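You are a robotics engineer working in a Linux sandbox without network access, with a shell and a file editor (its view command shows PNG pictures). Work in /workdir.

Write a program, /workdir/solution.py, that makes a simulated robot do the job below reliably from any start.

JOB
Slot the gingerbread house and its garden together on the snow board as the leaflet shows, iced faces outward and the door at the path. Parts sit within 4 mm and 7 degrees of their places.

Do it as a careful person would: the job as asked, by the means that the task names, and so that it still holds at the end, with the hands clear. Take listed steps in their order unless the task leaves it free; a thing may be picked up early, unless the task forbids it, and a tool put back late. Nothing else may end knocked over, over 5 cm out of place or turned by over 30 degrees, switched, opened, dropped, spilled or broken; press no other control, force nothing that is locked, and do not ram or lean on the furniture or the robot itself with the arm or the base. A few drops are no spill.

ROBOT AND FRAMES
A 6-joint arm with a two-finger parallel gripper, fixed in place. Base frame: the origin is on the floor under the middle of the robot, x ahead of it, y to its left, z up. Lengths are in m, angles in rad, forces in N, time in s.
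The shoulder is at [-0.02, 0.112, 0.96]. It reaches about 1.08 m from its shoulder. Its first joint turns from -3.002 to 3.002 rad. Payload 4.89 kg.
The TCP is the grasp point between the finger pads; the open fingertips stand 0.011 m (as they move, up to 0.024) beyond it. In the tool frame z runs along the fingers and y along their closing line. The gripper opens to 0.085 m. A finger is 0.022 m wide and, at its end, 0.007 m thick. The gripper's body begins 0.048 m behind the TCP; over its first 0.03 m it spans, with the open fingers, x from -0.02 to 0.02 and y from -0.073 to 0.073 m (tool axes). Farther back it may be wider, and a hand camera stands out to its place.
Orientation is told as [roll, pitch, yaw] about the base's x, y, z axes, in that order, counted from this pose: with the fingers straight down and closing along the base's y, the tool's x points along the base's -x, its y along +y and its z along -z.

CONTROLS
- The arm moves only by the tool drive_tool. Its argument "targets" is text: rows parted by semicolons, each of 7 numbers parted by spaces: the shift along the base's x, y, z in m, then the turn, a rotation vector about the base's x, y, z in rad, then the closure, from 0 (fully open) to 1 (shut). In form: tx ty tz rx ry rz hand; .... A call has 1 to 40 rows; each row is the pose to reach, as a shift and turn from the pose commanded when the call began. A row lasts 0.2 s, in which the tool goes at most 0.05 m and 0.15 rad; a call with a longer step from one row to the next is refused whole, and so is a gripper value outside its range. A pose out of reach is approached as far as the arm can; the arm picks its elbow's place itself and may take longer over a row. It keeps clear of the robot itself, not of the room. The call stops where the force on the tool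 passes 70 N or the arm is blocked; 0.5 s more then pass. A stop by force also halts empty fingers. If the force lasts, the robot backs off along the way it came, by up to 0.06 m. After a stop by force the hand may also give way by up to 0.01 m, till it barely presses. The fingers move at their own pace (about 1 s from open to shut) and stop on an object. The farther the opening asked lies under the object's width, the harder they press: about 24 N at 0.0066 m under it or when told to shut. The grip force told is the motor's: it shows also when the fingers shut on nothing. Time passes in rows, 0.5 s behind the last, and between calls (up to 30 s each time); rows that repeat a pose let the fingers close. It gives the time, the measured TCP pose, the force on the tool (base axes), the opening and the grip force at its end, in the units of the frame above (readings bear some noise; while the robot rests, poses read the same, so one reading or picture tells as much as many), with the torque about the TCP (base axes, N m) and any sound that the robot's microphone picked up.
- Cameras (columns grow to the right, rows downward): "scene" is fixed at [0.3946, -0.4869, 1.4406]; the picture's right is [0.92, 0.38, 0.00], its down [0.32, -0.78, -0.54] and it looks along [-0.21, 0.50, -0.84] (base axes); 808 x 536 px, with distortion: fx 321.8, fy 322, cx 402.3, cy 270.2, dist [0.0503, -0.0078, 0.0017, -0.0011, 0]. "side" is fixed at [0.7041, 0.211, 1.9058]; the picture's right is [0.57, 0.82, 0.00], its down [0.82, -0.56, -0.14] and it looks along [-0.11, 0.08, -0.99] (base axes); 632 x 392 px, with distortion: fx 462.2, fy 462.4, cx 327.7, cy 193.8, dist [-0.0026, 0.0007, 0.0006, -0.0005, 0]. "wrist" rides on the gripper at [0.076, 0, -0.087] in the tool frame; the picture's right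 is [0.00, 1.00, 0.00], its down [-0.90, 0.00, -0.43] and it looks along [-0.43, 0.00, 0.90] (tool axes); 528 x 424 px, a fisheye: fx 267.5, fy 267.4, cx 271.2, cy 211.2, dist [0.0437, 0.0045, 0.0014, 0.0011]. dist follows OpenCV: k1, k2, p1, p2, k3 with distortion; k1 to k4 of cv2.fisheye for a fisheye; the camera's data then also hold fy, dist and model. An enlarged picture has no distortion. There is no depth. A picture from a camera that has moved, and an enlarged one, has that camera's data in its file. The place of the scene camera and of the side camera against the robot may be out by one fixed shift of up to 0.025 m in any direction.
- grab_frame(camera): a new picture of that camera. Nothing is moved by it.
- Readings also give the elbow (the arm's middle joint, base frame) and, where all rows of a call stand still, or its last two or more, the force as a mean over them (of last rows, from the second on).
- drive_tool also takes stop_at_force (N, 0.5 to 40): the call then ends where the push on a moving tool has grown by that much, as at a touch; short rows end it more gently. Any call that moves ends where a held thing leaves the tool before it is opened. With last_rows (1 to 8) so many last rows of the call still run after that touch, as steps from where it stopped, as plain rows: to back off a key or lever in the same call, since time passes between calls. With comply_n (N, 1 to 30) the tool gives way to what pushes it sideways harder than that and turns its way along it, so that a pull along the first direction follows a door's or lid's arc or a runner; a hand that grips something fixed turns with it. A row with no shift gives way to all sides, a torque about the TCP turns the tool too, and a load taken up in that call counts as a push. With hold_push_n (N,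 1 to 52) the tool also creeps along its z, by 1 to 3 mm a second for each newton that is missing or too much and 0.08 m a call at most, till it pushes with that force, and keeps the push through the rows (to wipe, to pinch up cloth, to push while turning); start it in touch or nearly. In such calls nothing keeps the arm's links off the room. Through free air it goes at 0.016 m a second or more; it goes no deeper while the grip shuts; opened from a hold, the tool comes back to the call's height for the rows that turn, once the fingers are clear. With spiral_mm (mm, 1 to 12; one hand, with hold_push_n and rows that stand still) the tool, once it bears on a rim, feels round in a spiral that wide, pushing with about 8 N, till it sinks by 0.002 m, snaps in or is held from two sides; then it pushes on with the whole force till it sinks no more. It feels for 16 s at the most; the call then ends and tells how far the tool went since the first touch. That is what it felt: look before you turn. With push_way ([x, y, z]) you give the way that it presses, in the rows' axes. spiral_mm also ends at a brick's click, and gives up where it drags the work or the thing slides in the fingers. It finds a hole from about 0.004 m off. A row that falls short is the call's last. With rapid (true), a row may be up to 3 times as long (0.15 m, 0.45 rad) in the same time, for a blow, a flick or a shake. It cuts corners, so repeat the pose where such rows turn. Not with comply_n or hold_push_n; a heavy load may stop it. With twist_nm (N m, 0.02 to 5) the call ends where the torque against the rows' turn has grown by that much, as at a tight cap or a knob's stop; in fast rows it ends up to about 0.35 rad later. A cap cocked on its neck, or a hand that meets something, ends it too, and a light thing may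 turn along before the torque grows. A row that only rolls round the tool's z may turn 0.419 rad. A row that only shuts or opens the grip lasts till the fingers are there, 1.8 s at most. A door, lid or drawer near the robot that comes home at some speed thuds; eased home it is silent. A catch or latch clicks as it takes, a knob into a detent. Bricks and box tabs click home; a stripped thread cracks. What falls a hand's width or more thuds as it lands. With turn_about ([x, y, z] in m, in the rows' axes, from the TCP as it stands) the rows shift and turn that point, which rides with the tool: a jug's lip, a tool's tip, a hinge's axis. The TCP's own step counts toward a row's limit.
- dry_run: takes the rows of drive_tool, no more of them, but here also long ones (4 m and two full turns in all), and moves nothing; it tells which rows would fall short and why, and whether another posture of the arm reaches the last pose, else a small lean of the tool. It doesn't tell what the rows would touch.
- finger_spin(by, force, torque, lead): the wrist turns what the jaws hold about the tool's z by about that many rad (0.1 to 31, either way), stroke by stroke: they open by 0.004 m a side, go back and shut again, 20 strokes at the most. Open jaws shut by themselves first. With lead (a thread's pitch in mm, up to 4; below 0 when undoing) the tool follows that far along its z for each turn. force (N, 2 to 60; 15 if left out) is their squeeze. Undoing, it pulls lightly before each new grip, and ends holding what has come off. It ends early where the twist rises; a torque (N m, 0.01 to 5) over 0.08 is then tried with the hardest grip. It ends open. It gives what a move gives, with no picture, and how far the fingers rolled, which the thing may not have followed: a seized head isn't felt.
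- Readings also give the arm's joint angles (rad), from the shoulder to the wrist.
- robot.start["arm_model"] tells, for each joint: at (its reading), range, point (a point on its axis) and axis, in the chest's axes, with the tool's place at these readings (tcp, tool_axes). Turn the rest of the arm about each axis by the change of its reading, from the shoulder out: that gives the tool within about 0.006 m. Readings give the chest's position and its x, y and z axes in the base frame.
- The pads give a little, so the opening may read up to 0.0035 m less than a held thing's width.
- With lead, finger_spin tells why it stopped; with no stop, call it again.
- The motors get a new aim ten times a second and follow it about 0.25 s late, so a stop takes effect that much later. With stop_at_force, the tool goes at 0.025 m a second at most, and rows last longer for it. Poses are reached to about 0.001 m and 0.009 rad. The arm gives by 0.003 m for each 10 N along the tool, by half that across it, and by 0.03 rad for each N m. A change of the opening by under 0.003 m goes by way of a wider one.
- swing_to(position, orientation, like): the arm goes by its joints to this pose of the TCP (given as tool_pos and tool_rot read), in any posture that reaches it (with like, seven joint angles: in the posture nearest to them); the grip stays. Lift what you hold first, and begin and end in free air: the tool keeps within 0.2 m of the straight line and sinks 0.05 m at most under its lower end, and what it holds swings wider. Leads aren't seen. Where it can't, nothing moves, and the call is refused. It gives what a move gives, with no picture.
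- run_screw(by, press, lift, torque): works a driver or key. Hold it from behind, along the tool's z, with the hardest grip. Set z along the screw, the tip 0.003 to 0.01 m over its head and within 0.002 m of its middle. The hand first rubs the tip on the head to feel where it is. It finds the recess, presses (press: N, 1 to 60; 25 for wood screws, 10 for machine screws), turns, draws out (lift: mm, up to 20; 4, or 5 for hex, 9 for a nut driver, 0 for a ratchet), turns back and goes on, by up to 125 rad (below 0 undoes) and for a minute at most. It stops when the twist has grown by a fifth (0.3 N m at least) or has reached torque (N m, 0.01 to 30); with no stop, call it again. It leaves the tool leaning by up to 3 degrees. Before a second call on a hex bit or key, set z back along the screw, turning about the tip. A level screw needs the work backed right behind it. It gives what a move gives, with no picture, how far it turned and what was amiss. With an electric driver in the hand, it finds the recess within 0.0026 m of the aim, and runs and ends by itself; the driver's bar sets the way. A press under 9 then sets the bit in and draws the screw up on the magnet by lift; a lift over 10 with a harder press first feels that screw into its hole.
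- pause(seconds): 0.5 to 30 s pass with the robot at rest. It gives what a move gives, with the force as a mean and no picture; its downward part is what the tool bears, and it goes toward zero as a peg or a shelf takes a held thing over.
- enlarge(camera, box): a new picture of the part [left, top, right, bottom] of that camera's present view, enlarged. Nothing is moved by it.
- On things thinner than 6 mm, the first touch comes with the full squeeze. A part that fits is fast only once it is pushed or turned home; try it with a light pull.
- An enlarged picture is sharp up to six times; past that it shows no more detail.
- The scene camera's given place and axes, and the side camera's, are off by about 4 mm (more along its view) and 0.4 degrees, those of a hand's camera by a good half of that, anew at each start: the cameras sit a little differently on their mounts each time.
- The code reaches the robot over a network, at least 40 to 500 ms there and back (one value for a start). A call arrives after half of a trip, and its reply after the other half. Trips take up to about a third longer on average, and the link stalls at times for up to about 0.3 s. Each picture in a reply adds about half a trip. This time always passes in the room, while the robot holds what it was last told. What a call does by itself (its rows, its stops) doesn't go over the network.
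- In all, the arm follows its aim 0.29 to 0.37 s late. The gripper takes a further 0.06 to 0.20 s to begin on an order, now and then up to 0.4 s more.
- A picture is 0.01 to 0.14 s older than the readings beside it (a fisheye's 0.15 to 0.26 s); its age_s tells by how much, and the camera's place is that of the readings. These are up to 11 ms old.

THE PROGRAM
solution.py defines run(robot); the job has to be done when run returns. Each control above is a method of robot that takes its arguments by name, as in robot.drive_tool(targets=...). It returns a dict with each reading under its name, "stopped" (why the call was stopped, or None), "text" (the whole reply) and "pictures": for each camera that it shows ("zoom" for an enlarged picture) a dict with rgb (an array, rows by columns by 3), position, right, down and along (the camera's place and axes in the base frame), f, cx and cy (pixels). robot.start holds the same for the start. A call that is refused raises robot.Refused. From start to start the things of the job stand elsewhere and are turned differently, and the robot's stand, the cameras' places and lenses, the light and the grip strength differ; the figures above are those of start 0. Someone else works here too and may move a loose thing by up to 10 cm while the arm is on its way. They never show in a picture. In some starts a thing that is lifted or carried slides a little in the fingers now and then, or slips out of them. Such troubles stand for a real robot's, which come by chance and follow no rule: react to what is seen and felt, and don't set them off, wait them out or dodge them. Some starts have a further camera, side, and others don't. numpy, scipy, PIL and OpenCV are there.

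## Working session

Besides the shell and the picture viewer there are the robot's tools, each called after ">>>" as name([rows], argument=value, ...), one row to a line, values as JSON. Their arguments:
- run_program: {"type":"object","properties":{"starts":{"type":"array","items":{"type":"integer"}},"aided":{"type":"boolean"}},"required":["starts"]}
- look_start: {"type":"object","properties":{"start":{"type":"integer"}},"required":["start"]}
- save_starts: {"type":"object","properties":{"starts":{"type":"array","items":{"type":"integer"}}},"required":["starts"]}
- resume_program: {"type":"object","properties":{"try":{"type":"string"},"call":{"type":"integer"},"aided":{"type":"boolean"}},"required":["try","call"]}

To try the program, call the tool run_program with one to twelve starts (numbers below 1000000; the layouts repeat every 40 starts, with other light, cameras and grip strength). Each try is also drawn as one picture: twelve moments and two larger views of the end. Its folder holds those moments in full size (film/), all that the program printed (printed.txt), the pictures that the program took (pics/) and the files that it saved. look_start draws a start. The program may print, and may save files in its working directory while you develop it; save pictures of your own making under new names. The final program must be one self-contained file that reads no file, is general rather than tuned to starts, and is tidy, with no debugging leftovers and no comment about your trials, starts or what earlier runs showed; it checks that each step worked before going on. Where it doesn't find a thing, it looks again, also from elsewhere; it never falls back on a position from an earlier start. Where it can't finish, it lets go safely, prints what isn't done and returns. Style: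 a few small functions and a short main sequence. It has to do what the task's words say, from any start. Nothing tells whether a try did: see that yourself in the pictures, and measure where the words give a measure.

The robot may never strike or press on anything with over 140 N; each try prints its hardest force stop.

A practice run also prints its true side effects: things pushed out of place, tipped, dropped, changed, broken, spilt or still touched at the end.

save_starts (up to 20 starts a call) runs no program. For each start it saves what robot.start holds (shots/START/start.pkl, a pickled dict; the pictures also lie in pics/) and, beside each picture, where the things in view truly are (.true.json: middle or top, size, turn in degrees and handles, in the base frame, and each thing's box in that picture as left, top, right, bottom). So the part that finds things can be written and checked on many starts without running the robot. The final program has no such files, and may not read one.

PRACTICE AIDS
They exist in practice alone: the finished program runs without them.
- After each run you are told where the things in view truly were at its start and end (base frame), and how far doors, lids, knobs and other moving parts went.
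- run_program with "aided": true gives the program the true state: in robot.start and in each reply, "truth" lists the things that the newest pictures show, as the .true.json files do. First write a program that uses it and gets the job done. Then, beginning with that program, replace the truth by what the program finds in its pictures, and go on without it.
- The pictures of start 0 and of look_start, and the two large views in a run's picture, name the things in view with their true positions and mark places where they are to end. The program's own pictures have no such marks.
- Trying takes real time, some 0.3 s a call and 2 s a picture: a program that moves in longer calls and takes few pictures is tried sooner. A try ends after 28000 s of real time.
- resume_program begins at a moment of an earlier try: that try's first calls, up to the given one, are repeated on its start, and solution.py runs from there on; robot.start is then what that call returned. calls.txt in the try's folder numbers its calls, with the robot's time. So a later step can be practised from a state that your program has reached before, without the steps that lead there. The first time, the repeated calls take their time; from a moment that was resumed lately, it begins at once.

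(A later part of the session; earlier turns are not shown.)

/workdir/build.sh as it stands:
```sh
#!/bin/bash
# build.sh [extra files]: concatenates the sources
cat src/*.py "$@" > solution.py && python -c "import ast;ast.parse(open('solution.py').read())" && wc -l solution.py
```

>>> run_program(starts=[136,137,138,139,140,141,142,143,144,145,146,147])

```text
start 136: the program ran to its end; ended at 880 s after 486 calls; force stops 0; side effects: none; picture: runs/044_start136/film.png
truly, at the start (base frame, m): gingerbread side wall middle [0.574, 0.508, 0.782], turned -85.0 degrees; gingerbread door gable middle [0.624, 0.512, 0.801], turned -85.0 degrees; gingerbread roof panel middle [0.64, 0.688, 0.752], turned 99.0 degrees; gingerbread fence middle [0.475, 0.499, 0.767], turned -85.0 degrees; forked fir half middle [0.524, 0.504, 0.783], turned -85.0 degrees; red lollipop middle [0.463, 0.278, 0.746], turned 95.0 degrees; gingerbread side wall middle [0.713, -0.002, 0.782], turned -79.0 degrees; gingerbread window gable middle [0.762, 0.008, 0.801], turned -79.0 degrees; gingerbread roof panel middle [0.744, -0.211, 0.752], turned 117.0 degrees; gingerbread fence middle [0.615, -0.022, 0.767], turned -79.0 degrees; pointed fir half middle [0.664, -0.012, 0.785], turned -79.0 degrees; red lollipop middle [0.482, 0.062, 0.746], turned -103.0 degrees; peppermint stick middle [0.523, -0.126, 0.754], turned 20.0 degrees; biscuit rack middle [0.549, 0.506, 0.748], turned -85.0 degrees; grooved snow board middle [0.64, 0.25, 0.748], turned -90.0 degrees
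truly, at the end (base frame, m): gingerbread side wall middle [0.674, 0.314, 0.782], turned 180.0 degrees; gingerbread door gable middle [0.627, 0.272, 0.812], turned -90.0 degrees; gingerbread roof panel middle [0.674, 0.316, 0.841], turned 90.0 degrees; gingerbread fence middle [0.558, 0.346, 0.767], turned -90.0 degrees; forked fir half middle [0.63, 0.153, 0.783], turned -90.0 degrees; red lollipop middle [0.558, 0.298, 0.772], turned 91.0 degrees; gingerbread side wall middle [0.674, 0.23, 0.782], turned 0.0 degrees; gingerbread window gable middle [0.721, 0.272, 0.812], turned 90.0 degrees; gingerbread roof panel middle [0.674, 0.228, 0.841], turned -90.0 degrees; gingerbread fence middle [0.558, 0.197, 0.767], turned -90.0 degrees; pointed fir half middle [0.63, 0.154, 0.796], turned 0.0 degrees; red lollipop middle [0.559, 0.247, 0.772], turned 54.0 degrees; peppermint stick middle [0.674, 0.272, 0.874], turned 90.0 degrees; grooved snow board middle [0.64, 0.25, 0.748], turned -90.0 degrees; biscuit rack middle [0.689, -0.007, 0.748], turned -79.0 degrees; wooden rest middle [0.523, -0.126, 0.747], turned 19.0 degrees

start 137: the program ran to its end; ended at 1223 s after 559 calls; force stops 0; side effects: none; picture: runs/044_start137/film.png
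truly, at the start (base frame, m): gingerbread side wall middle [0.748, 0.427, 0.782], turned -87.0 degrees; gingerbread door gable middle [0.797, 0.43, 0.801], turned -87.0 degrees; gingerbread roof panel middle [0.807, 0.61, 0.752], turned -104.0 degrees; gingerbread fence middle [0.648, 0.421, 0.767], turned -87.0 degrees; forked fir half middle [0.698, 0.424, 0.783], turned -87.0 degrees; red lollipop middle [0.716, 0.344, 0.753], turned 70.0 degrees; gingerbread side wall middle [0.734, -0.083, 0.782], turned -91.0 degrees; gingerbread window gable middle [0.784, -0.084, 0.801], turned -91.0 degrees; gingerbread roof panel middle [0.782, -0.297, 0.752], turned 149.0 degrees; gingerbread fence middle [0.634, -0.08, 0.767], turned -91.0 degrees; pointed fir half middle [0.684, -0.082, 0.785], turned -91.0 degrees; red lollipop middle [0.882, 0.072, 0.746], turned 70.0 degrees; peppermint stick middle [0.589, -0.263, 0.754], turned 15.0 degrees; wooden rest middle [0.589, -0.263, 0.747], turned 14.0 degrees; biscuit rack middle [0.709, -0.082, 0.748], turned -91.0 degrees
truly, at the end (base frame, m): gingerbread side wall middle [0.773, 0.214, 0.782], turned 180.0 degrees; gingerbread door gable middle [0.726, 0.172, 0.812], turned -90.0 degrees; gingerbread roof panel middle [0.774, 0.216, 0.841], turned 90.0 degrees; gingerbread fence middle [0.658, 0.246, 0.767], turned -90.0 degrees; forked fir half middle [0.73, 0.053, 0.783], turned -90.0 degrees; red lollipop middle [0.657, 0.199, 0.772], turned 38.0 degrees; gingerbread side wall middle [0.773, 0.13, 0.782], turned 0.0 degrees; gingerbread window gable middle [0.821, 0.172, 0.812], turned 90.0 degrees; gingerbread roof panel middle [0.774, 0.128, 0.841], turned -90.0 degrees; gingerbread fence middle [0.658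, 0.098, 0.767], turned -90.0 degrees; pointed fir half middle [0.73, 0.053, 0.796], turned -180.0 degrees; red lollipop middle [0.657, 0.146, 0.773], turned 72.0 degrees; peppermint stick middle [0.774, 0.172, 0.874], turned 90.0 degrees; grooved snow board middle [0.74, 0.15, 0.748], turned -90.0 degrees; biscuit rack middle [0.709, -0.082, 0.748], turned -91.0 degrees; biscuit rack middle [0.723, 0.428, 0.748], turned -87.0 degrees

start 138: the program ran to its end; ended at 824 s after 449 calls; force stops 0; side effects: none; picture: runs/044_start138/film.png
truly, at the start (base frame, m): gingerbread side wall middle [0.742, 0.493, 0.782], turned -85.0 degrees; gingerbread door gable middle [0.792, 0.497, 0.801], turned -85.0 degrees; gingerbread roof panel middle [0.726, 0.691, 0.752], turned 74.0 degrees; gingerbread fence middle [0.642, 0.485, 0.767], turned -85.0 degrees; forked fir half middle [0.692, 0.489, 0.783], turned -85.0 degrees; red lollipop middle [0.897, 0.493, 0.746], turned -152.0 degrees; gingerbread side wall middle [0.758, 0.009, 0.782], turned -93.0 degrees; gingerbread window gable middle [0.808, 0.006, 0.801], turned -93.0 degrees; gingerbread roof panel middle [0.745, -0.251, 0.752], turned 94.0 degrees; gingerbread fence middle [0.659, 0.015, 0.767], turned -93.0 degrees; pointed fir half middle [0.708, 0.012, 0.785], turned -93.0 degrees; red lollipop middle [0.987, -0.024, 0.746], turned -159.0 degrees; peppermint stick middle [0.567, -0.045, 0.754], turned 6.0 degrees; grooved snow board middle [0.74, 0.25, 0.748], turned -90.0 degrees; wooden rest middle [0.567, -0.045, 0.747], turned 5.0 degrees
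truly, at the end (base frame, m): gingerbread side wall middle [0.774, 0.314, 0.782], turned -180.0 degrees; gingerbread door gable middle [0.727, 0.273, 0.812], turned -90.0 degrees; gingerbread roof panel middle [0.775, 0.317, 0.841], turned 90.0 degrees; gingerbread fence middle [0.658, 0.348, 0.767], turned -90.0 degrees; forked fir half middle [0.73, 0.154, 0.783], turned -90.0 degrees; red lollipop middle [0.659, 0.299, 0.772], turned -175.0 degrees; gingerbread side wall middle [0.774, 0.23, 0.782], turned 0.0 degrees; gingerbread window gable middle [0.821, 0.273, 0.812], turned 90.0 degrees; gingerbread roof panel middle [0.774, 0.229, 0.841], turned -90.0 degrees; gingerbread fence middle [0.658, 0.197, 0.767], turned -90.0 degrees; pointed fir half middle [0.73, 0.154, 0.796], turned 180.0 degrees; red lollipop middle [0.658, 0.246, 0.772], turned 166.0 degrees; peppermint stick middle [0.775, 0.273, 0.874], turned -90.0 degrees; grooved snow board middle [0.74, 0.25, 0.748], turned -90.0 degrees; biscuit rack middle [0.734, 0.01, 0.748], turned -93.0 degrees; wooden rest middle [0.568, -0.045, 0.747], turned 6.0 degrees

start 139: the program ran to its end; ended at 1157 s after 631 calls; force stops 0; side effects: none; picture: runs/044_start139/film.png
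truly, at the start (base frame, m): gingerbread side wall middle [0.65, 0.443, 0.782], turned -90.0 degrees; gingerbread door gable middle [0.7, 0.443, 0.801], turned -90.0 degrees; gingerbread roof panel middle [0.705, 0.662, 0.752], turned 164.0 degrees; gingerbread fence middle [0.55, 0.443, 0.767], turned -90.0 degrees; forked fir half middle [0.6, 0.443, 0.783], turned -90.0 degrees; red lollipop middle [0.488, 0.529, 0.746], turned -116.0 degrees; gingerbread side wall middle [0.672, -0.039, 0.782], turned -89.0 degrees; gingerbread window gable middle [0.722, -0.038, 0.801], turned -89.0 degrees; gingerbread roof panel middle [0.714, -0.285, 0.752], turned -113.0 degrees; gingerbread fence middle [0.572, -0.041, 0.767], turned -89.0 degrees; pointed fir half middle [0.622, -0.04, 0.785], turned -89.0 degrees; red lollipop middle [0.478, 0.016, 0.746], turned 164.0 degrees; peppermint stick middle [0.543, -0.194, 0.754], turned -7.0 degrees; biscuit rack middle [0.647, -0.04, 0.748], turned -89.0 degrees; wooden rest middle [0.543, -0.194, 0.747], turned -8.0 degrees; grooved snow board middle [0.64, 0.2, 0.748], turned -90.0 degrees
truly, at the end (base frame, m): gingerbread side wall middle [0.674, 0.264, 0.782], turned 180.0 degrees; gingerbread door gable middle [0.627, 0.222, 0.812], turned -90.0 degrees; gingerbread roof panel middle [0.674, 0.266, 0.841], turned 90.0 degrees; gingerbread fence middle [0.558, 0.298, 0.767], turned -90.0 degrees; forked fir half middle [0.63, 0.102, 0.783], turned -90.0 degrees; red lollipop middle [0.557, 0.247, 0.772], turned 163.0 degrees; gingerbread side wall middle [0.674, 0.18, 0.782], turned 0.0 degrees; gingerbread window gable middle [0.721, 0.222, 0.812], turned 90.0 degrees; gingerbread roof panel middle [0.673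, 0.178, 0.841], turned -90.0 degrees; gingerbread fence middle [0.558, 0.147, 0.767], turned -90.0 degrees; pointed fir half middle [0.63, 0.103, 0.796], turned 0.0 degrees; red lollipop middle [0.556, 0.195, 0.772], turned 165.0 degrees; peppermint stick middle [0.673, 0.222, 0.874], turned 90.0 degrees; grooved snow board middle [0.64, 0.2, 0.748], turned -90.0 degrees; biscuit rack middle [0.647, -0.04, 0.748], turned -89.0 degrees; biscuit rack middle [0.625, 0.443, 0.748], turned -90.0 degrees

start 140: the program ran to its end; ended at 1317 s after 653 calls; force stops 0; side effects: none; picture: runs/044_start140/film.png
truly, at the start (base frame, m): gingerbread side wall middle [0.747, 0.462, 0.782], turned -94.0 degrees; gingerbread door gable middle [0.796, 0.458, 0.801], turned -94.0 degrees; gingerbread roof panel middle [0.8, 0.648, 0.752], turned -79.0 degrees; gingerbread fence middle [0.647, 0.47, 0.767], turned -94.0 degrees; forked fir half middle [0.697, 0.466, 0.783], turned -94.0 degrees; red lollipop middle [0.872, 0.489, 0.746], turned 14.0 degrees; gingerbread side wall middle [0.793, -0.042, 0.782], turned -93.0 degrees; gingerbread window gable middle [0.843, -0.045, 0.801], turned -93.0 degrees; gingerbread roof panel middle [0.886, -0.275, 0.752], turned 18.0 degrees; gingerbread fence middle [0.693, -0.036, 0.767], turned -93.0 degrees; pointed fir half middle [0.743, -0.039, 0.785], turned -93.0 degrees; red lollipop middle [0.659, -0.18, 0.746], turned 125.0 degrees; peppermint stick middle [0.747, -0.254, 0.754], turned -7.0 degrees; wooden rest middle [0.747, -0.254, 0.747], turned -8.0 degrees; biscuit rack middle [0.768, -0.04, 0.748], turned -93.0 degrees
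truly, at the end (base frame, m): gingerbread side wall middle [0.824, 0.264, 0.782], turned -180.0 degrees; gingerbread door gable middle [0.776, 0.221, 0.812], turned -90.0 degrees; gingerbread roof panel middle [0.824, 0.265, 0.841], turned 90.0 degrees; gingerbread fence middle [0.708, 0.296, 0.767], turned -90.0 degrees; forked fir half middle [0.78, 0.102, 0.783], turned -90.0 degrees; red lollipop middle [0.707, 0.247, 0.772], turned 61.0 degrees; gingerbread side wall middle [0.823, 0.18, 0.782], turned 0.0 degrees; gingerbread window gable middle [0.87, 0.222, 0.812], turned 90.0 degrees; gingerbread roof panel middle [0.823, 0.178, 0.841], turned -90.0 degrees; gingerbread fence middle [0.708, 0.147, 0.767], turned -90.0 degrees; pointed fir half middle [0.779, 0.102, 0.796], turned -180.0 degrees; red lollipop middle [0.708, 0.196, 0.772], turned 122.0 degrees; peppermint stick middle [0.823, 0.221, 0.874], turned 90.0 degrees; grooved snow board middle [0.79, 0.2, 0.748], turned -90.0 degrees; biscuit rack middle [0.768, -0.04, 0.748], turned -93.0 degrees; biscuit rack middle [0.722, 0.464, 0.748], turned -94.0 degrees

start 141: the program ran to its end; ended at 1042 s after 503 calls; force stops 0; side effects: none; picture: runs/044_start141/film.png
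truly, at the start (base frame, m): gingerbread side wall middle [0.7, 0.543, 0.782], turned -90.0 degrees; gingerbread door gable middle [0.75, 0.543, 0.801], turned -90.0 degrees; gingerbread roof panel middle [0.867, 0.607, 0.752], turned -130.0 degrees; gingerbread fence middle [0.6, 0.543, 0.767], turned -90.0 degrees; forked fir half middle [0.65, 0.543, 0.783], turned -90.0 degrees; red lollipop middle [0.516, 0.286, 0.746], turned -106.0 degrees; gingerbread side wall middle [0.76, 0.04, 0.782], turned -99.0 degrees; gingerbread window gable middle [0.81, 0.033, 0.801], turned -99.0 degrees; gingerbread roof panel middle [0.774, -0.13, 0.752], turned -106.0 degrees; gingerbread fence middle [0.661, 0.055, 0.767], turned -99.0 degrees; pointed fir half middle [0.711, 0.048, 0.785], turned -99.0 degrees; red lollipop middle [0.592, 0.063, 0.746], turned 174.0 degrees; peppermint stick middle [0.547, -0.081, 0.754], turned -7.0 degrees; wooden rest middle [0.547, -0.081, 0.747], turned -8.0 degrees; biscuit rack middle [0.736, 0.044, 0.748], turned -99.0 degrees
truly, at the end (base frame, m): gingerbread side wall middle [0.723, 0.364, 0.782], turned -180.0 degrees; gingerbread door gable middle [0.677, 0.322, 0.812], turned -90.0 degrees; gingerbread roof panel middle [0.723, 0.366, 0.841], turned 90.0 degrees; gingerbread fence middle [0.608, 0.397, 0.767], turned -90.0 degrees; forked fir half middle [0.68, 0.203, 0.783], turned -90.0 degrees; red lollipop middle [0.61, 0.347, 0.772], turned 166.0 degrees; gingerbread side wall middle [0.723, 0.28, 0.782], turned 0.0 degrees; gingerbread window gable middle [0.771, 0.322, 0.812], turned 90.0 degrees; gingerbread roof panel middle [0.724, 0.278, 0.841], turned -90.0 degrees; gingerbread fence middle [0.608, 0.247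, 0.767], turned -90.0 degrees; pointed fir half middle [0.68, 0.203, 0.796], turned -180.0 degrees; red lollipop middle [0.609, 0.295, 0.772], turned 164.0 degrees; peppermint stick middle [0.722, 0.322, 0.874], turned -90.0 degrees; grooved snow board middle [0.69, 0.3, 0.748], turned -90.0 degrees; biscuit rack middle [0.736, 0.044, 0.748], turned -99.0 degrees; biscuit rack middle [0.675, 0.543, 0.748], turned -90.0 degrees

start 142: the program ran to its end; ended at 1103 s after 530 calls; force stops 0; side effects: none; picture: runs/044_start142/film.png
truly, at the start (base frame, m): gingerbread side wall middle [0.779, 0.49, 0.782], turned -90.0 degrees; gingerbread door gable middle [0.829, 0.489, 0.801], turned -90.0 degrees; gingerbread roof panel middle [0.804, 0.686, 0.752], turned 95.0 degrees; gingerbread fence middle [0.679, 0.49, 0.767], turned -90.0 degrees; forked fir half middle [0.729, 0.49, 0.783], turned -90.0 degrees; red lollipop middle [0.9, 0.451, 0.746], turned -96.0 degrees; gingerbread side wall middle [0.8, 0.007, 0.782], turned -90.0 degrees; gingerbread window gable middle [0.85, 0.007, 0.801], turned -90.0 degrees; gingerbread roof panel middle [0.852, -0.234, 0.752], turned 155.0 degrees; gingerbread fence middle [0.7, 0.007, 0.767], turned -90.0 degrees; pointed fir half middle [0.75, 0.007, 0.785], turned -90.0 degrees; red lollipop middle [0.946, -0.054, 0.746], turned -4.0 degrees; peppermint stick middle [0.732, -0.155, 0.754], turned -18.0 degrees; biscuit rack middle [0.775, 0.007, 0.748], turned -90.0 degrees; grooved snow board middle [0.79, 0.25, 0.748], turned -90.0 degrees; wooden rest middle [0.732, -0.155, 0.747], turned -19.0 degrees
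truly, at the end (base frame, m): gingerbread side wall middle [0.824, 0.314, 0.782], turned -180.0 degrees; gingerbread door gable middle [0.777, 0.272, 0.812], turned -90.0 degrees; gingerbread roof panel middle [0.823, 0.316, 0.841], turned 90.0 degrees; gingerbread fence middle [0.708, 0.347, 0.767], turned -90.0 degrees; forked fir half middle [0.78, 0.153, 0.783], turned -90.0 degrees; red lollipop middle [0.708, 0.298, 0.772], turned 95.0 degrees; gingerbread side wall middle [0.824, 0.23, 0.782], turned 0.0 degrees; gingerbread window gable middle [0.87, 0.272, 0.812], turned 90.0 degrees; gingerbread roof panel middle [0.824, 0.228, 0.841], turned -90.0 degrees; gingerbread fence middle [0.708, 0.197, 0.767], turned -90.0 degrees; pointed fir half middle [0.779, 0.153, 0.796], turned 180.0 degrees; red lollipop middle [0.708, 0.247, 0.773], turned 59.0 degrees; peppermint stick middle [0.824, 0.272, 0.874], turned -90.0 degrees; grooved snow board middle [0.79, 0.25, 0.748], turned -90.0 degrees; biscuit rack middle [0.775, 0.007, 0.748], turned -90.0 degrees; leaflet middle [1.046, 0.222, 0.873], turned -93.0 degrees

start 143: the program ran to its end; ended at 950 s after 486 calls; force stops 0; side effects: none; picture: runs/044_start143/film.png
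truly, at the start (base frame, m): gingerbread side wall middle [0.7, 0.393, 0.782], turned -90.0 degrees; gingerbread door gable middle [0.75, 0.393, 0.801], turned -90.0 degrees; gingerbread roof panel middle [0.855, 0.588, 0.752], turned -47.0 degrees; gingerbread fence middle [0.6, 0.393, 0.767], turned -90.0 degrees; forked fir half middle [0.65, 0.393, 0.783], turned -90.0 degrees; red lollipop middle [0.531, 0.215, 0.746], turned 175.0 degrees; gingerbread side wall middle [0.777, -0.098, 0.782], turned -90.0 degrees; gingerbread window gable middle [0.827, -0.098, 0.801], turned -90.0 degrees; gingerbread roof panel middle [0.807, -0.272, 0.752], turned 44.0 degrees; gingerbread fence middle [0.677, -0.097, 0.767], turned -90.0 degrees; pointed fir half middle [0.727, -0.097, 0.785], turned -90.0 degrees; red lollipop middle [0.678, -0.37, 0.746], turned -109.0 degrees; peppermint stick middle [0.574, -0.267, 0.754], turned -2.0 degrees; grooved snow board middle [0.69, 0.15, 0.748], turned -90.0 degrees; biscuit rack middle [0.752, -0.097, 0.748], turned -90.0 degrees; wooden rest middle [0.574, -0.267, 0.747], turned -3.0 degrees
truly, at the end (base frame, m): gingerbread side wall middle [0.723, 0.214, 0.782], turned 180.0 degrees; gingerbread door gable middle [0.676, 0.172, 0.812], turned -90.0 degrees; gingerbread roof panel middle [0.724, 0.215, 0.841], turned 89.0 degrees; gingerbread fence middle [0.608, 0.247, 0.767], turned -90.0 degrees; forked fir half middle [0.68, 0.053, 0.783], turned -90.0 degrees; red lollipop middle [0.608, 0.199, 0.773], turned 163.0 degrees; gingerbread side wall middle [0.724, 0.13, 0.782], turned 0.0 degrees; gingerbread window gable middle [0.771, 0.171, 0.812], turned 90.0 degrees; gingerbread roof panel middle [0.723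, 0.128, 0.841], turned -91.0 degrees; gingerbread fence middle [0.608, 0.098, 0.767], turned -90.0 degrees; pointed fir half middle [0.68, 0.054, 0.796], turned -180.0 degrees; red lollipop middle [0.608, 0.146, 0.772], turned 135.0 degrees; peppermint stick middle [0.723, 0.172, 0.874], turned -91.0 degrees; grooved snow board middle [0.69, 0.15, 0.748], turned -90.0 degrees; biscuit rack middle [0.752, -0.097, 0.748], turned -90.0 degrees; biscuit rack middle [0.675, 0.393, 0.748], turned -90.0 degrees

start 144: the program ran to its end; ended at 922 s after 472 calls; force stops 0; side effects: none; picture: runs/044_start144/film.png
truly, at the start (base frame, m): gingerbread side wall middle [0.789, 0.573, 0.782], turned -96.0 degrees; gingerbread door gable middle [0.839, 0.567, 0.801], turned -96.0 degrees; gingerbread roof panel middle [0.748, 0.798, 0.752], turned 28.0 degrees; gingerbread fence middle [0.689, 0.583, 0.767], turned -96.0 degrees; forked fir half middle [0.739, 0.578, 0.783], turned -96.0 degrees; red lollipop middle [0.617, 0.529, 0.746], turned -133.0 degrees; gingerbread side wall middle [0.72, 0.065, 0.782], turned -87.0 degrees; gingerbread window gable middle [0.769, 0.068, 0.801], turned -87.0 degrees; gingerbread roof panel middle [0.761, -0.146, 0.752], turned -139.0 degrees; gingerbread fence middle [0.62, 0.059, 0.767], turned -87.0 degrees; pointed fir half middle [0.67, 0.062, 0.785], turned -87.0 degrees; red lollipop middle [0.563, 0.316, 0.746], turned 169.0 degrees; peppermint stick middle [0.631, -0.1, 0.754], turned 11.0 degrees; wooden rest middle [0.631, -0.1, 0.747], turned 11.0 degrees; biscuit rack middle [0.695, 0.064, 0.748], turned -87.0 degrees
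truly, at the end (base frame, m): gingerbread side wall middle [0.773, 0.364, 0.782], turned -180.0 degrees; gingerbread door gable middle [0.726, 0.322, 0.812], turned -90.0 degrees; gingerbread roof panel middle [0.774, 0.366, 0.841], turned 90.0 degrees; gingerbread fence middle [0.658, 0.397, 0.767], turned -90.0 degrees; forked fir half middle [0.73, 0.202, 0.783], turned -90.0 degrees; red lollipop middle [0.657, 0.349, 0.772], turned 166.0 degrees; gingerbread side wall middle [0.773, 0.28, 0.782], turned 0.0 degrees; gingerbread window gable middle [0.82, 0.322, 0.812], turned 90.0 degrees; gingerbread roof panel middle [0.774, 0.278, 0.841], turned -90.0 degrees; gingerbread fence middle [0.658, 0.247, 0.767], turned -90.0 degrees; pointed fir half middle [0.73, 0.203, 0.796], turned 0.0 degrees; red lollipop middle [0.659, 0.296, 0.772], turned 165.0 degrees; peppermint stick middle [0.773, 0.322, 0.874], turned -90.0 degrees; grooved snow board middle [0.74, 0.3, 0.748], turned -90.0 degrees; biscuit rack middle [0.694, 0.064, 0.748], turned -87.0 degrees; wooden rest middle [0.63, -0.1, 0.747], turned 10.0 degrees

start 145: the program ran to its end; ended at 928 s after 486 calls; force stops 0; side effects: none; picture: runs/044_start145/film.png
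truly, at the start (base frame, m): gingerbread side wall middle [0.735, 0.442, 0.782], turned -95.0 degrees; gingerbread door gable middle [0.784, 0.437, 0.801], turned -95.0 degrees; gingerbread roof panel middle [0.736, 0.629, 0.752], turned 42.0 degrees; gingerbread fence middle [0.635, 0.451, 0.767], turned -95.0 degrees; forked fir half middle [0.685, 0.447, 0.783], turned -95.0 degrees; red lollipop middle [0.686, -0.011, 0.746], turned 134.0 degrees; gingerbread side wall middle [0.867, -0.046, 0.782], turned -93.0 degrees; gingerbread window gable middle [0.917, -0.049, 0.801], turned -93.0 degrees; gingerbread roof panel middle [0.982, -0.192, 0.752], turned 94.0 degrees; gingerbread fence middle [0.767, -0.04, 0.767], turned -93.0 degrees; pointed fir half middle [0.817, -0.043, 0.785], turned -93.0 degrees; red lollipop middle [0.63, 0.198, 0.746], turned -4.0 degrees; peppermint stick middle [0.663, -0.15, 0.754], turned -32.0 degrees; biscuit rack middle [0.71, 0.444, 0.748], turned -95.0 degrees; grooved snow board middle [0.79, 0.2, 0.748], turned -90.0 degrees
truly, at the end (base frame, m): gingerbread side wall middle [0.824, 0.264, 0.782], turned -180.0 degrees; gingerbread door gable middle [0.777, 0.222, 0.812], turned -90.0 degrees; gingerbread roof panel middle [0.823, 0.266, 0.841], turned 90.0 degrees; gingerbread fence middle [0.708, 0.297, 0.767], turned -90.0 degrees; forked fir half middle [0.78, 0.103, 0.783], turned -90.0 degrees; red lollipop middle [0.707, 0.195, 0.772], turned 133.0 degrees; gingerbread side wall middle [0.824, 0.18, 0.782], turned 0.0 degrees; gingerbread window gable middle [0.871, 0.222, 0.812], turned 90.0 degrees; gingerbread roof panel middle [0.824, 0.178, 0.841], turned -90.0 degrees; gingerbread fence middle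 [0.708, 0.147, 0.767], turned -90.0 degrees; pointed fir half middle [0.779, 0.104, 0.796], turned 180.0 degrees; red lollipop middle [0.707, 0.249, 0.772], turned 61.0 degrees; peppermint stick middle [0.823, 0.222, 0.874], turned 90.0 degrees; grooved snow board middle [0.79, 0.2, 0.748], turned -90.0 degrees; biscuit rack middle [0.842, -0.044, 0.748], turned -93.0 degrees; wooden rest middle [0.663, -0.15, 0.747], turned -32.0 degrees

start 146: the program ran to its end; ended at 1057 s after 506 calls; force stops 0; side effects: none; picture: runs/044_start146/film.png
truly, at the start (base frame, m): gingerbread side wall middle [0.526, 0.525, 0.782], turned -97.0 degrees; gingerbread door gable middle [0.576, 0.519, 0.801], turned -97.0 degrees; gingerbread roof panel middle [0.569, 0.722, 0.752], turned 109.0 degrees; gingerbread fence middle [0.427, 0.537, 0.767], turned -97.0 degrees; forked fir half middle [0.477, 0.531, 0.783], turned -97.0 degrees; red lollipop middle [0.702, 0.441, 0.746], turned -49.0 degrees; gingerbread side wall middle [0.656, -0.03, 0.782], turned -93.0 degrees; gingerbread window gable middle [0.706, -0.032, 0.801], turned -93.0 degrees; gingerbread roof panel middle [0.651, -0.24, 0.752], turned -142.0 degrees; gingerbread fence middle [0.556, -0.025, 0.767], turned -93.0 degrees; pointed fir half middle [0.606, -0.027, 0.785], turned -93.0 degrees; red lollipop middle [0.465, -0.238, 0.746], turned 16.0 degrees; peppermint stick middle [0.539, -0.18, 0.754], turned -4.0 degrees; wooden rest middle [0.539, -0.18, 0.747], turned -5.0 degrees; biscuit rack middle [0.631, -0.028, 0.748], turned -93.0 degrees; grooved snow board middle [0.59, 0.25, 0.748], turned -90.0 degrees
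truly, at the end (base frame, m): gingerbread side wall middle [0.624, 0.314, 0.782], turned 180.0 degrees; gingerbread door gable middle [0.577, 0.272, 0.812], turned -90.0 degrees; gingerbread roof panel middle [0.623, 0.316, 0.841], turned 90.0 degrees; gingerbread fence middle [0.508, 0.348, 0.767], turned -90.0 degrees; forked fir half middle [0.58, 0.153, 0.783], turned -90.0 degrees; red lollipop middle [0.508, 0.298, 0.772], turned 75.0 degrees; gingerbread side wall middle [0.624, 0.23, 0.782], turned 0.0 degrees; gingerbread window gable middle [0.67, 0.272, 0.812], turned 90.0 degrees; gingerbread roof panel middle [0.624, 0.228, 0.841], turned -90.0 degrees; gingerbread fence middle [0.508, 0.197, 0.767], turned -90.0 degrees; pointed fir half middle [0.58, 0.154, 0.796], turned -180.0 degrees; red lollipop middle [0.509, 0.245, 0.772], turned -16.0 degrees; peppermint stick middle [0.625, 0.272, 0.874], turned -90.0 degrees; grooved snow board middle [0.59, 0.25, 0.748], turned -90.0 degrees; biscuit rack middle [0.631, -0.028, 0.748], turned -93.0 degrees; leaflet middle [0.868, 0.291, 0.873], turned -90.0 degrees

start 147: the program ran to its end; ended at 873 s after 489 calls; force stops 0; side effects: none; picture: runs/044_start147/film.png
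truly, at the start (base frame, m): gingerbread side wall middle [0.744, 0.503, 0.782], turned -86.0 degrees; gingerbread door gable middle [0.794, 0.507, 0.801], turned -86.0 degrees; gingerbread roof panel middle [0.836, 0.719, 0.752], turned 123.0 degrees; gingerbread fence middle [0.644, 0.495, 0.767], turned -86.0 degrees; forked fir half middle [0.694, 0.499, 0.783], turned -86.0 degrees; red lollipop middle [0.71, 0.706, 0.746], turned 0.0 degrees; gingerbread side wall middle [0.723, 0.005, 0.782], turned -93.0 degrees; gingerbread window gable middle [0.773, 0.002, 0.801], turned -93.0 degrees; gingerbread roof panel middle [0.82, -0.208, 0.752], turned 133.0 degrees; gingerbread fence middle [0.623, 0.011, 0.767], turned -93.0 degrees; pointed fir half middle [0.673, 0.008, 0.785], turned -93.0 degrees; red lollipop middle [0.534, 0.13, 0.746], turned 42.0 degrees; peppermint stick middle [0.625, -0.19, 0.754], turned 21.0 degrees
truly, at the end (base frame, m): gingerbread side wall middle [0.723, 0.313, 0.782], turned 180.0 degrees; gingerbread door gable middle [0.677, 0.271, 0.812], turned -90.0 degrees; gingerbread roof panel middle [0.723, 0.315, 0.841], turned 90.0 degrees; gingerbread fence middle [0.608, 0.347, 0.767], turned -90.0 degrees; forked fir half middle [0.68, 0.152, 0.783], turned -90.0 degrees; red lollipop middle [0.608, 0.298, 0.772], turned 77.0 degrees; gingerbread side wall middle [0.723, 0.229, 0.782], turned 0.0 degrees; gingerbread window gable middle [0.77, 0.271, 0.812], turned 90.0 degrees; gingerbread roof panel middle [0.724, 0.227, 0.841], turned -90.0 degrees; gingerbread fence middle [0.608, 0.198, 0.767], turned -90.0 degrees; pointed fir half middle [0.68, 0.152, 0.796], turned -180.0 degrees; red lollipop middle [0.609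, 0.245, 0.772], turned 61.0 degrees; peppermint stick middle [0.724, 0.271, 0.874], turned 90.0 degrees; grooved snow board middle [0.69, 0.25, 0.748], turned -90.0 degrees; biscuit rack middle [0.698, 0.006, 0.748], turned -93.0 degrees; biscuit rack middle [0.719, 0.501, 0.748], turned -86.0 degrees
```

```bash
cd /workdir && ./build.sh && cp solution.py final_b.py; grep -n "_FORCE\|pickle\|open(\|truth\|TODO\|debug" solution.py; awk 'length>120' solution.py | wc -l; grep -n "#" solution.py | grep -v "# -----"; grep -n "print" solution.py; python -m pyflakes solution.py 2>&1 | head; grep -c "left the tool" runs/044_start*/trace.txt | awk -F: '{s+=$2} END {print s}'
```

```text
1845 solution.py
0
474:PAD_MIDDLE = {0: 11, 15: 7, 30: 2.5, 45: 0, 60: -2}  # by lean: from a pad's lowest corner to where it bears on an edge
956:Footprint = namedtuple('Footprint', 'colour rings height base least')
958:    'board': Footprint('snow', np.split(SHAPES['board'][0].start, 8), THICK, np.eye(4), 0.2),
959:    'rack': Footprint('wood', [box(0, 0, 150, 190)], THICK, np.eye(4), 0.5),
960:    'leaflet': Footprint('paper', [box(0, 0, 420, 194)], 0, spin(Z, 90) @ STAND, 0.1),
961:    'roof': Footprint('wood', [box(0, 0, 96, 128)], 7, shift(z=-7), 0.35),
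962:    'stick': Footprint('red', [box(0, 0, 12, 110)], 14, STAND, 0.17),
963:    'lollipop': Footprint('red', [circle(9)], 9, np.eye(4), 0.35),
975:    """A footprint as weights: what lies just inside its outline counts for it, what lies outside against."""
1007:    """The best match for a footprint on the table round the centre, in what the things don't hide, or None."""
1844:        print('Stopped, because %s.' % trouble)
1845:        print('Not done:', ', '.join(step[0] for number, step in enumerate(STEPS) if number not in job.done))
python3.13: No module named pyflakes
11
```

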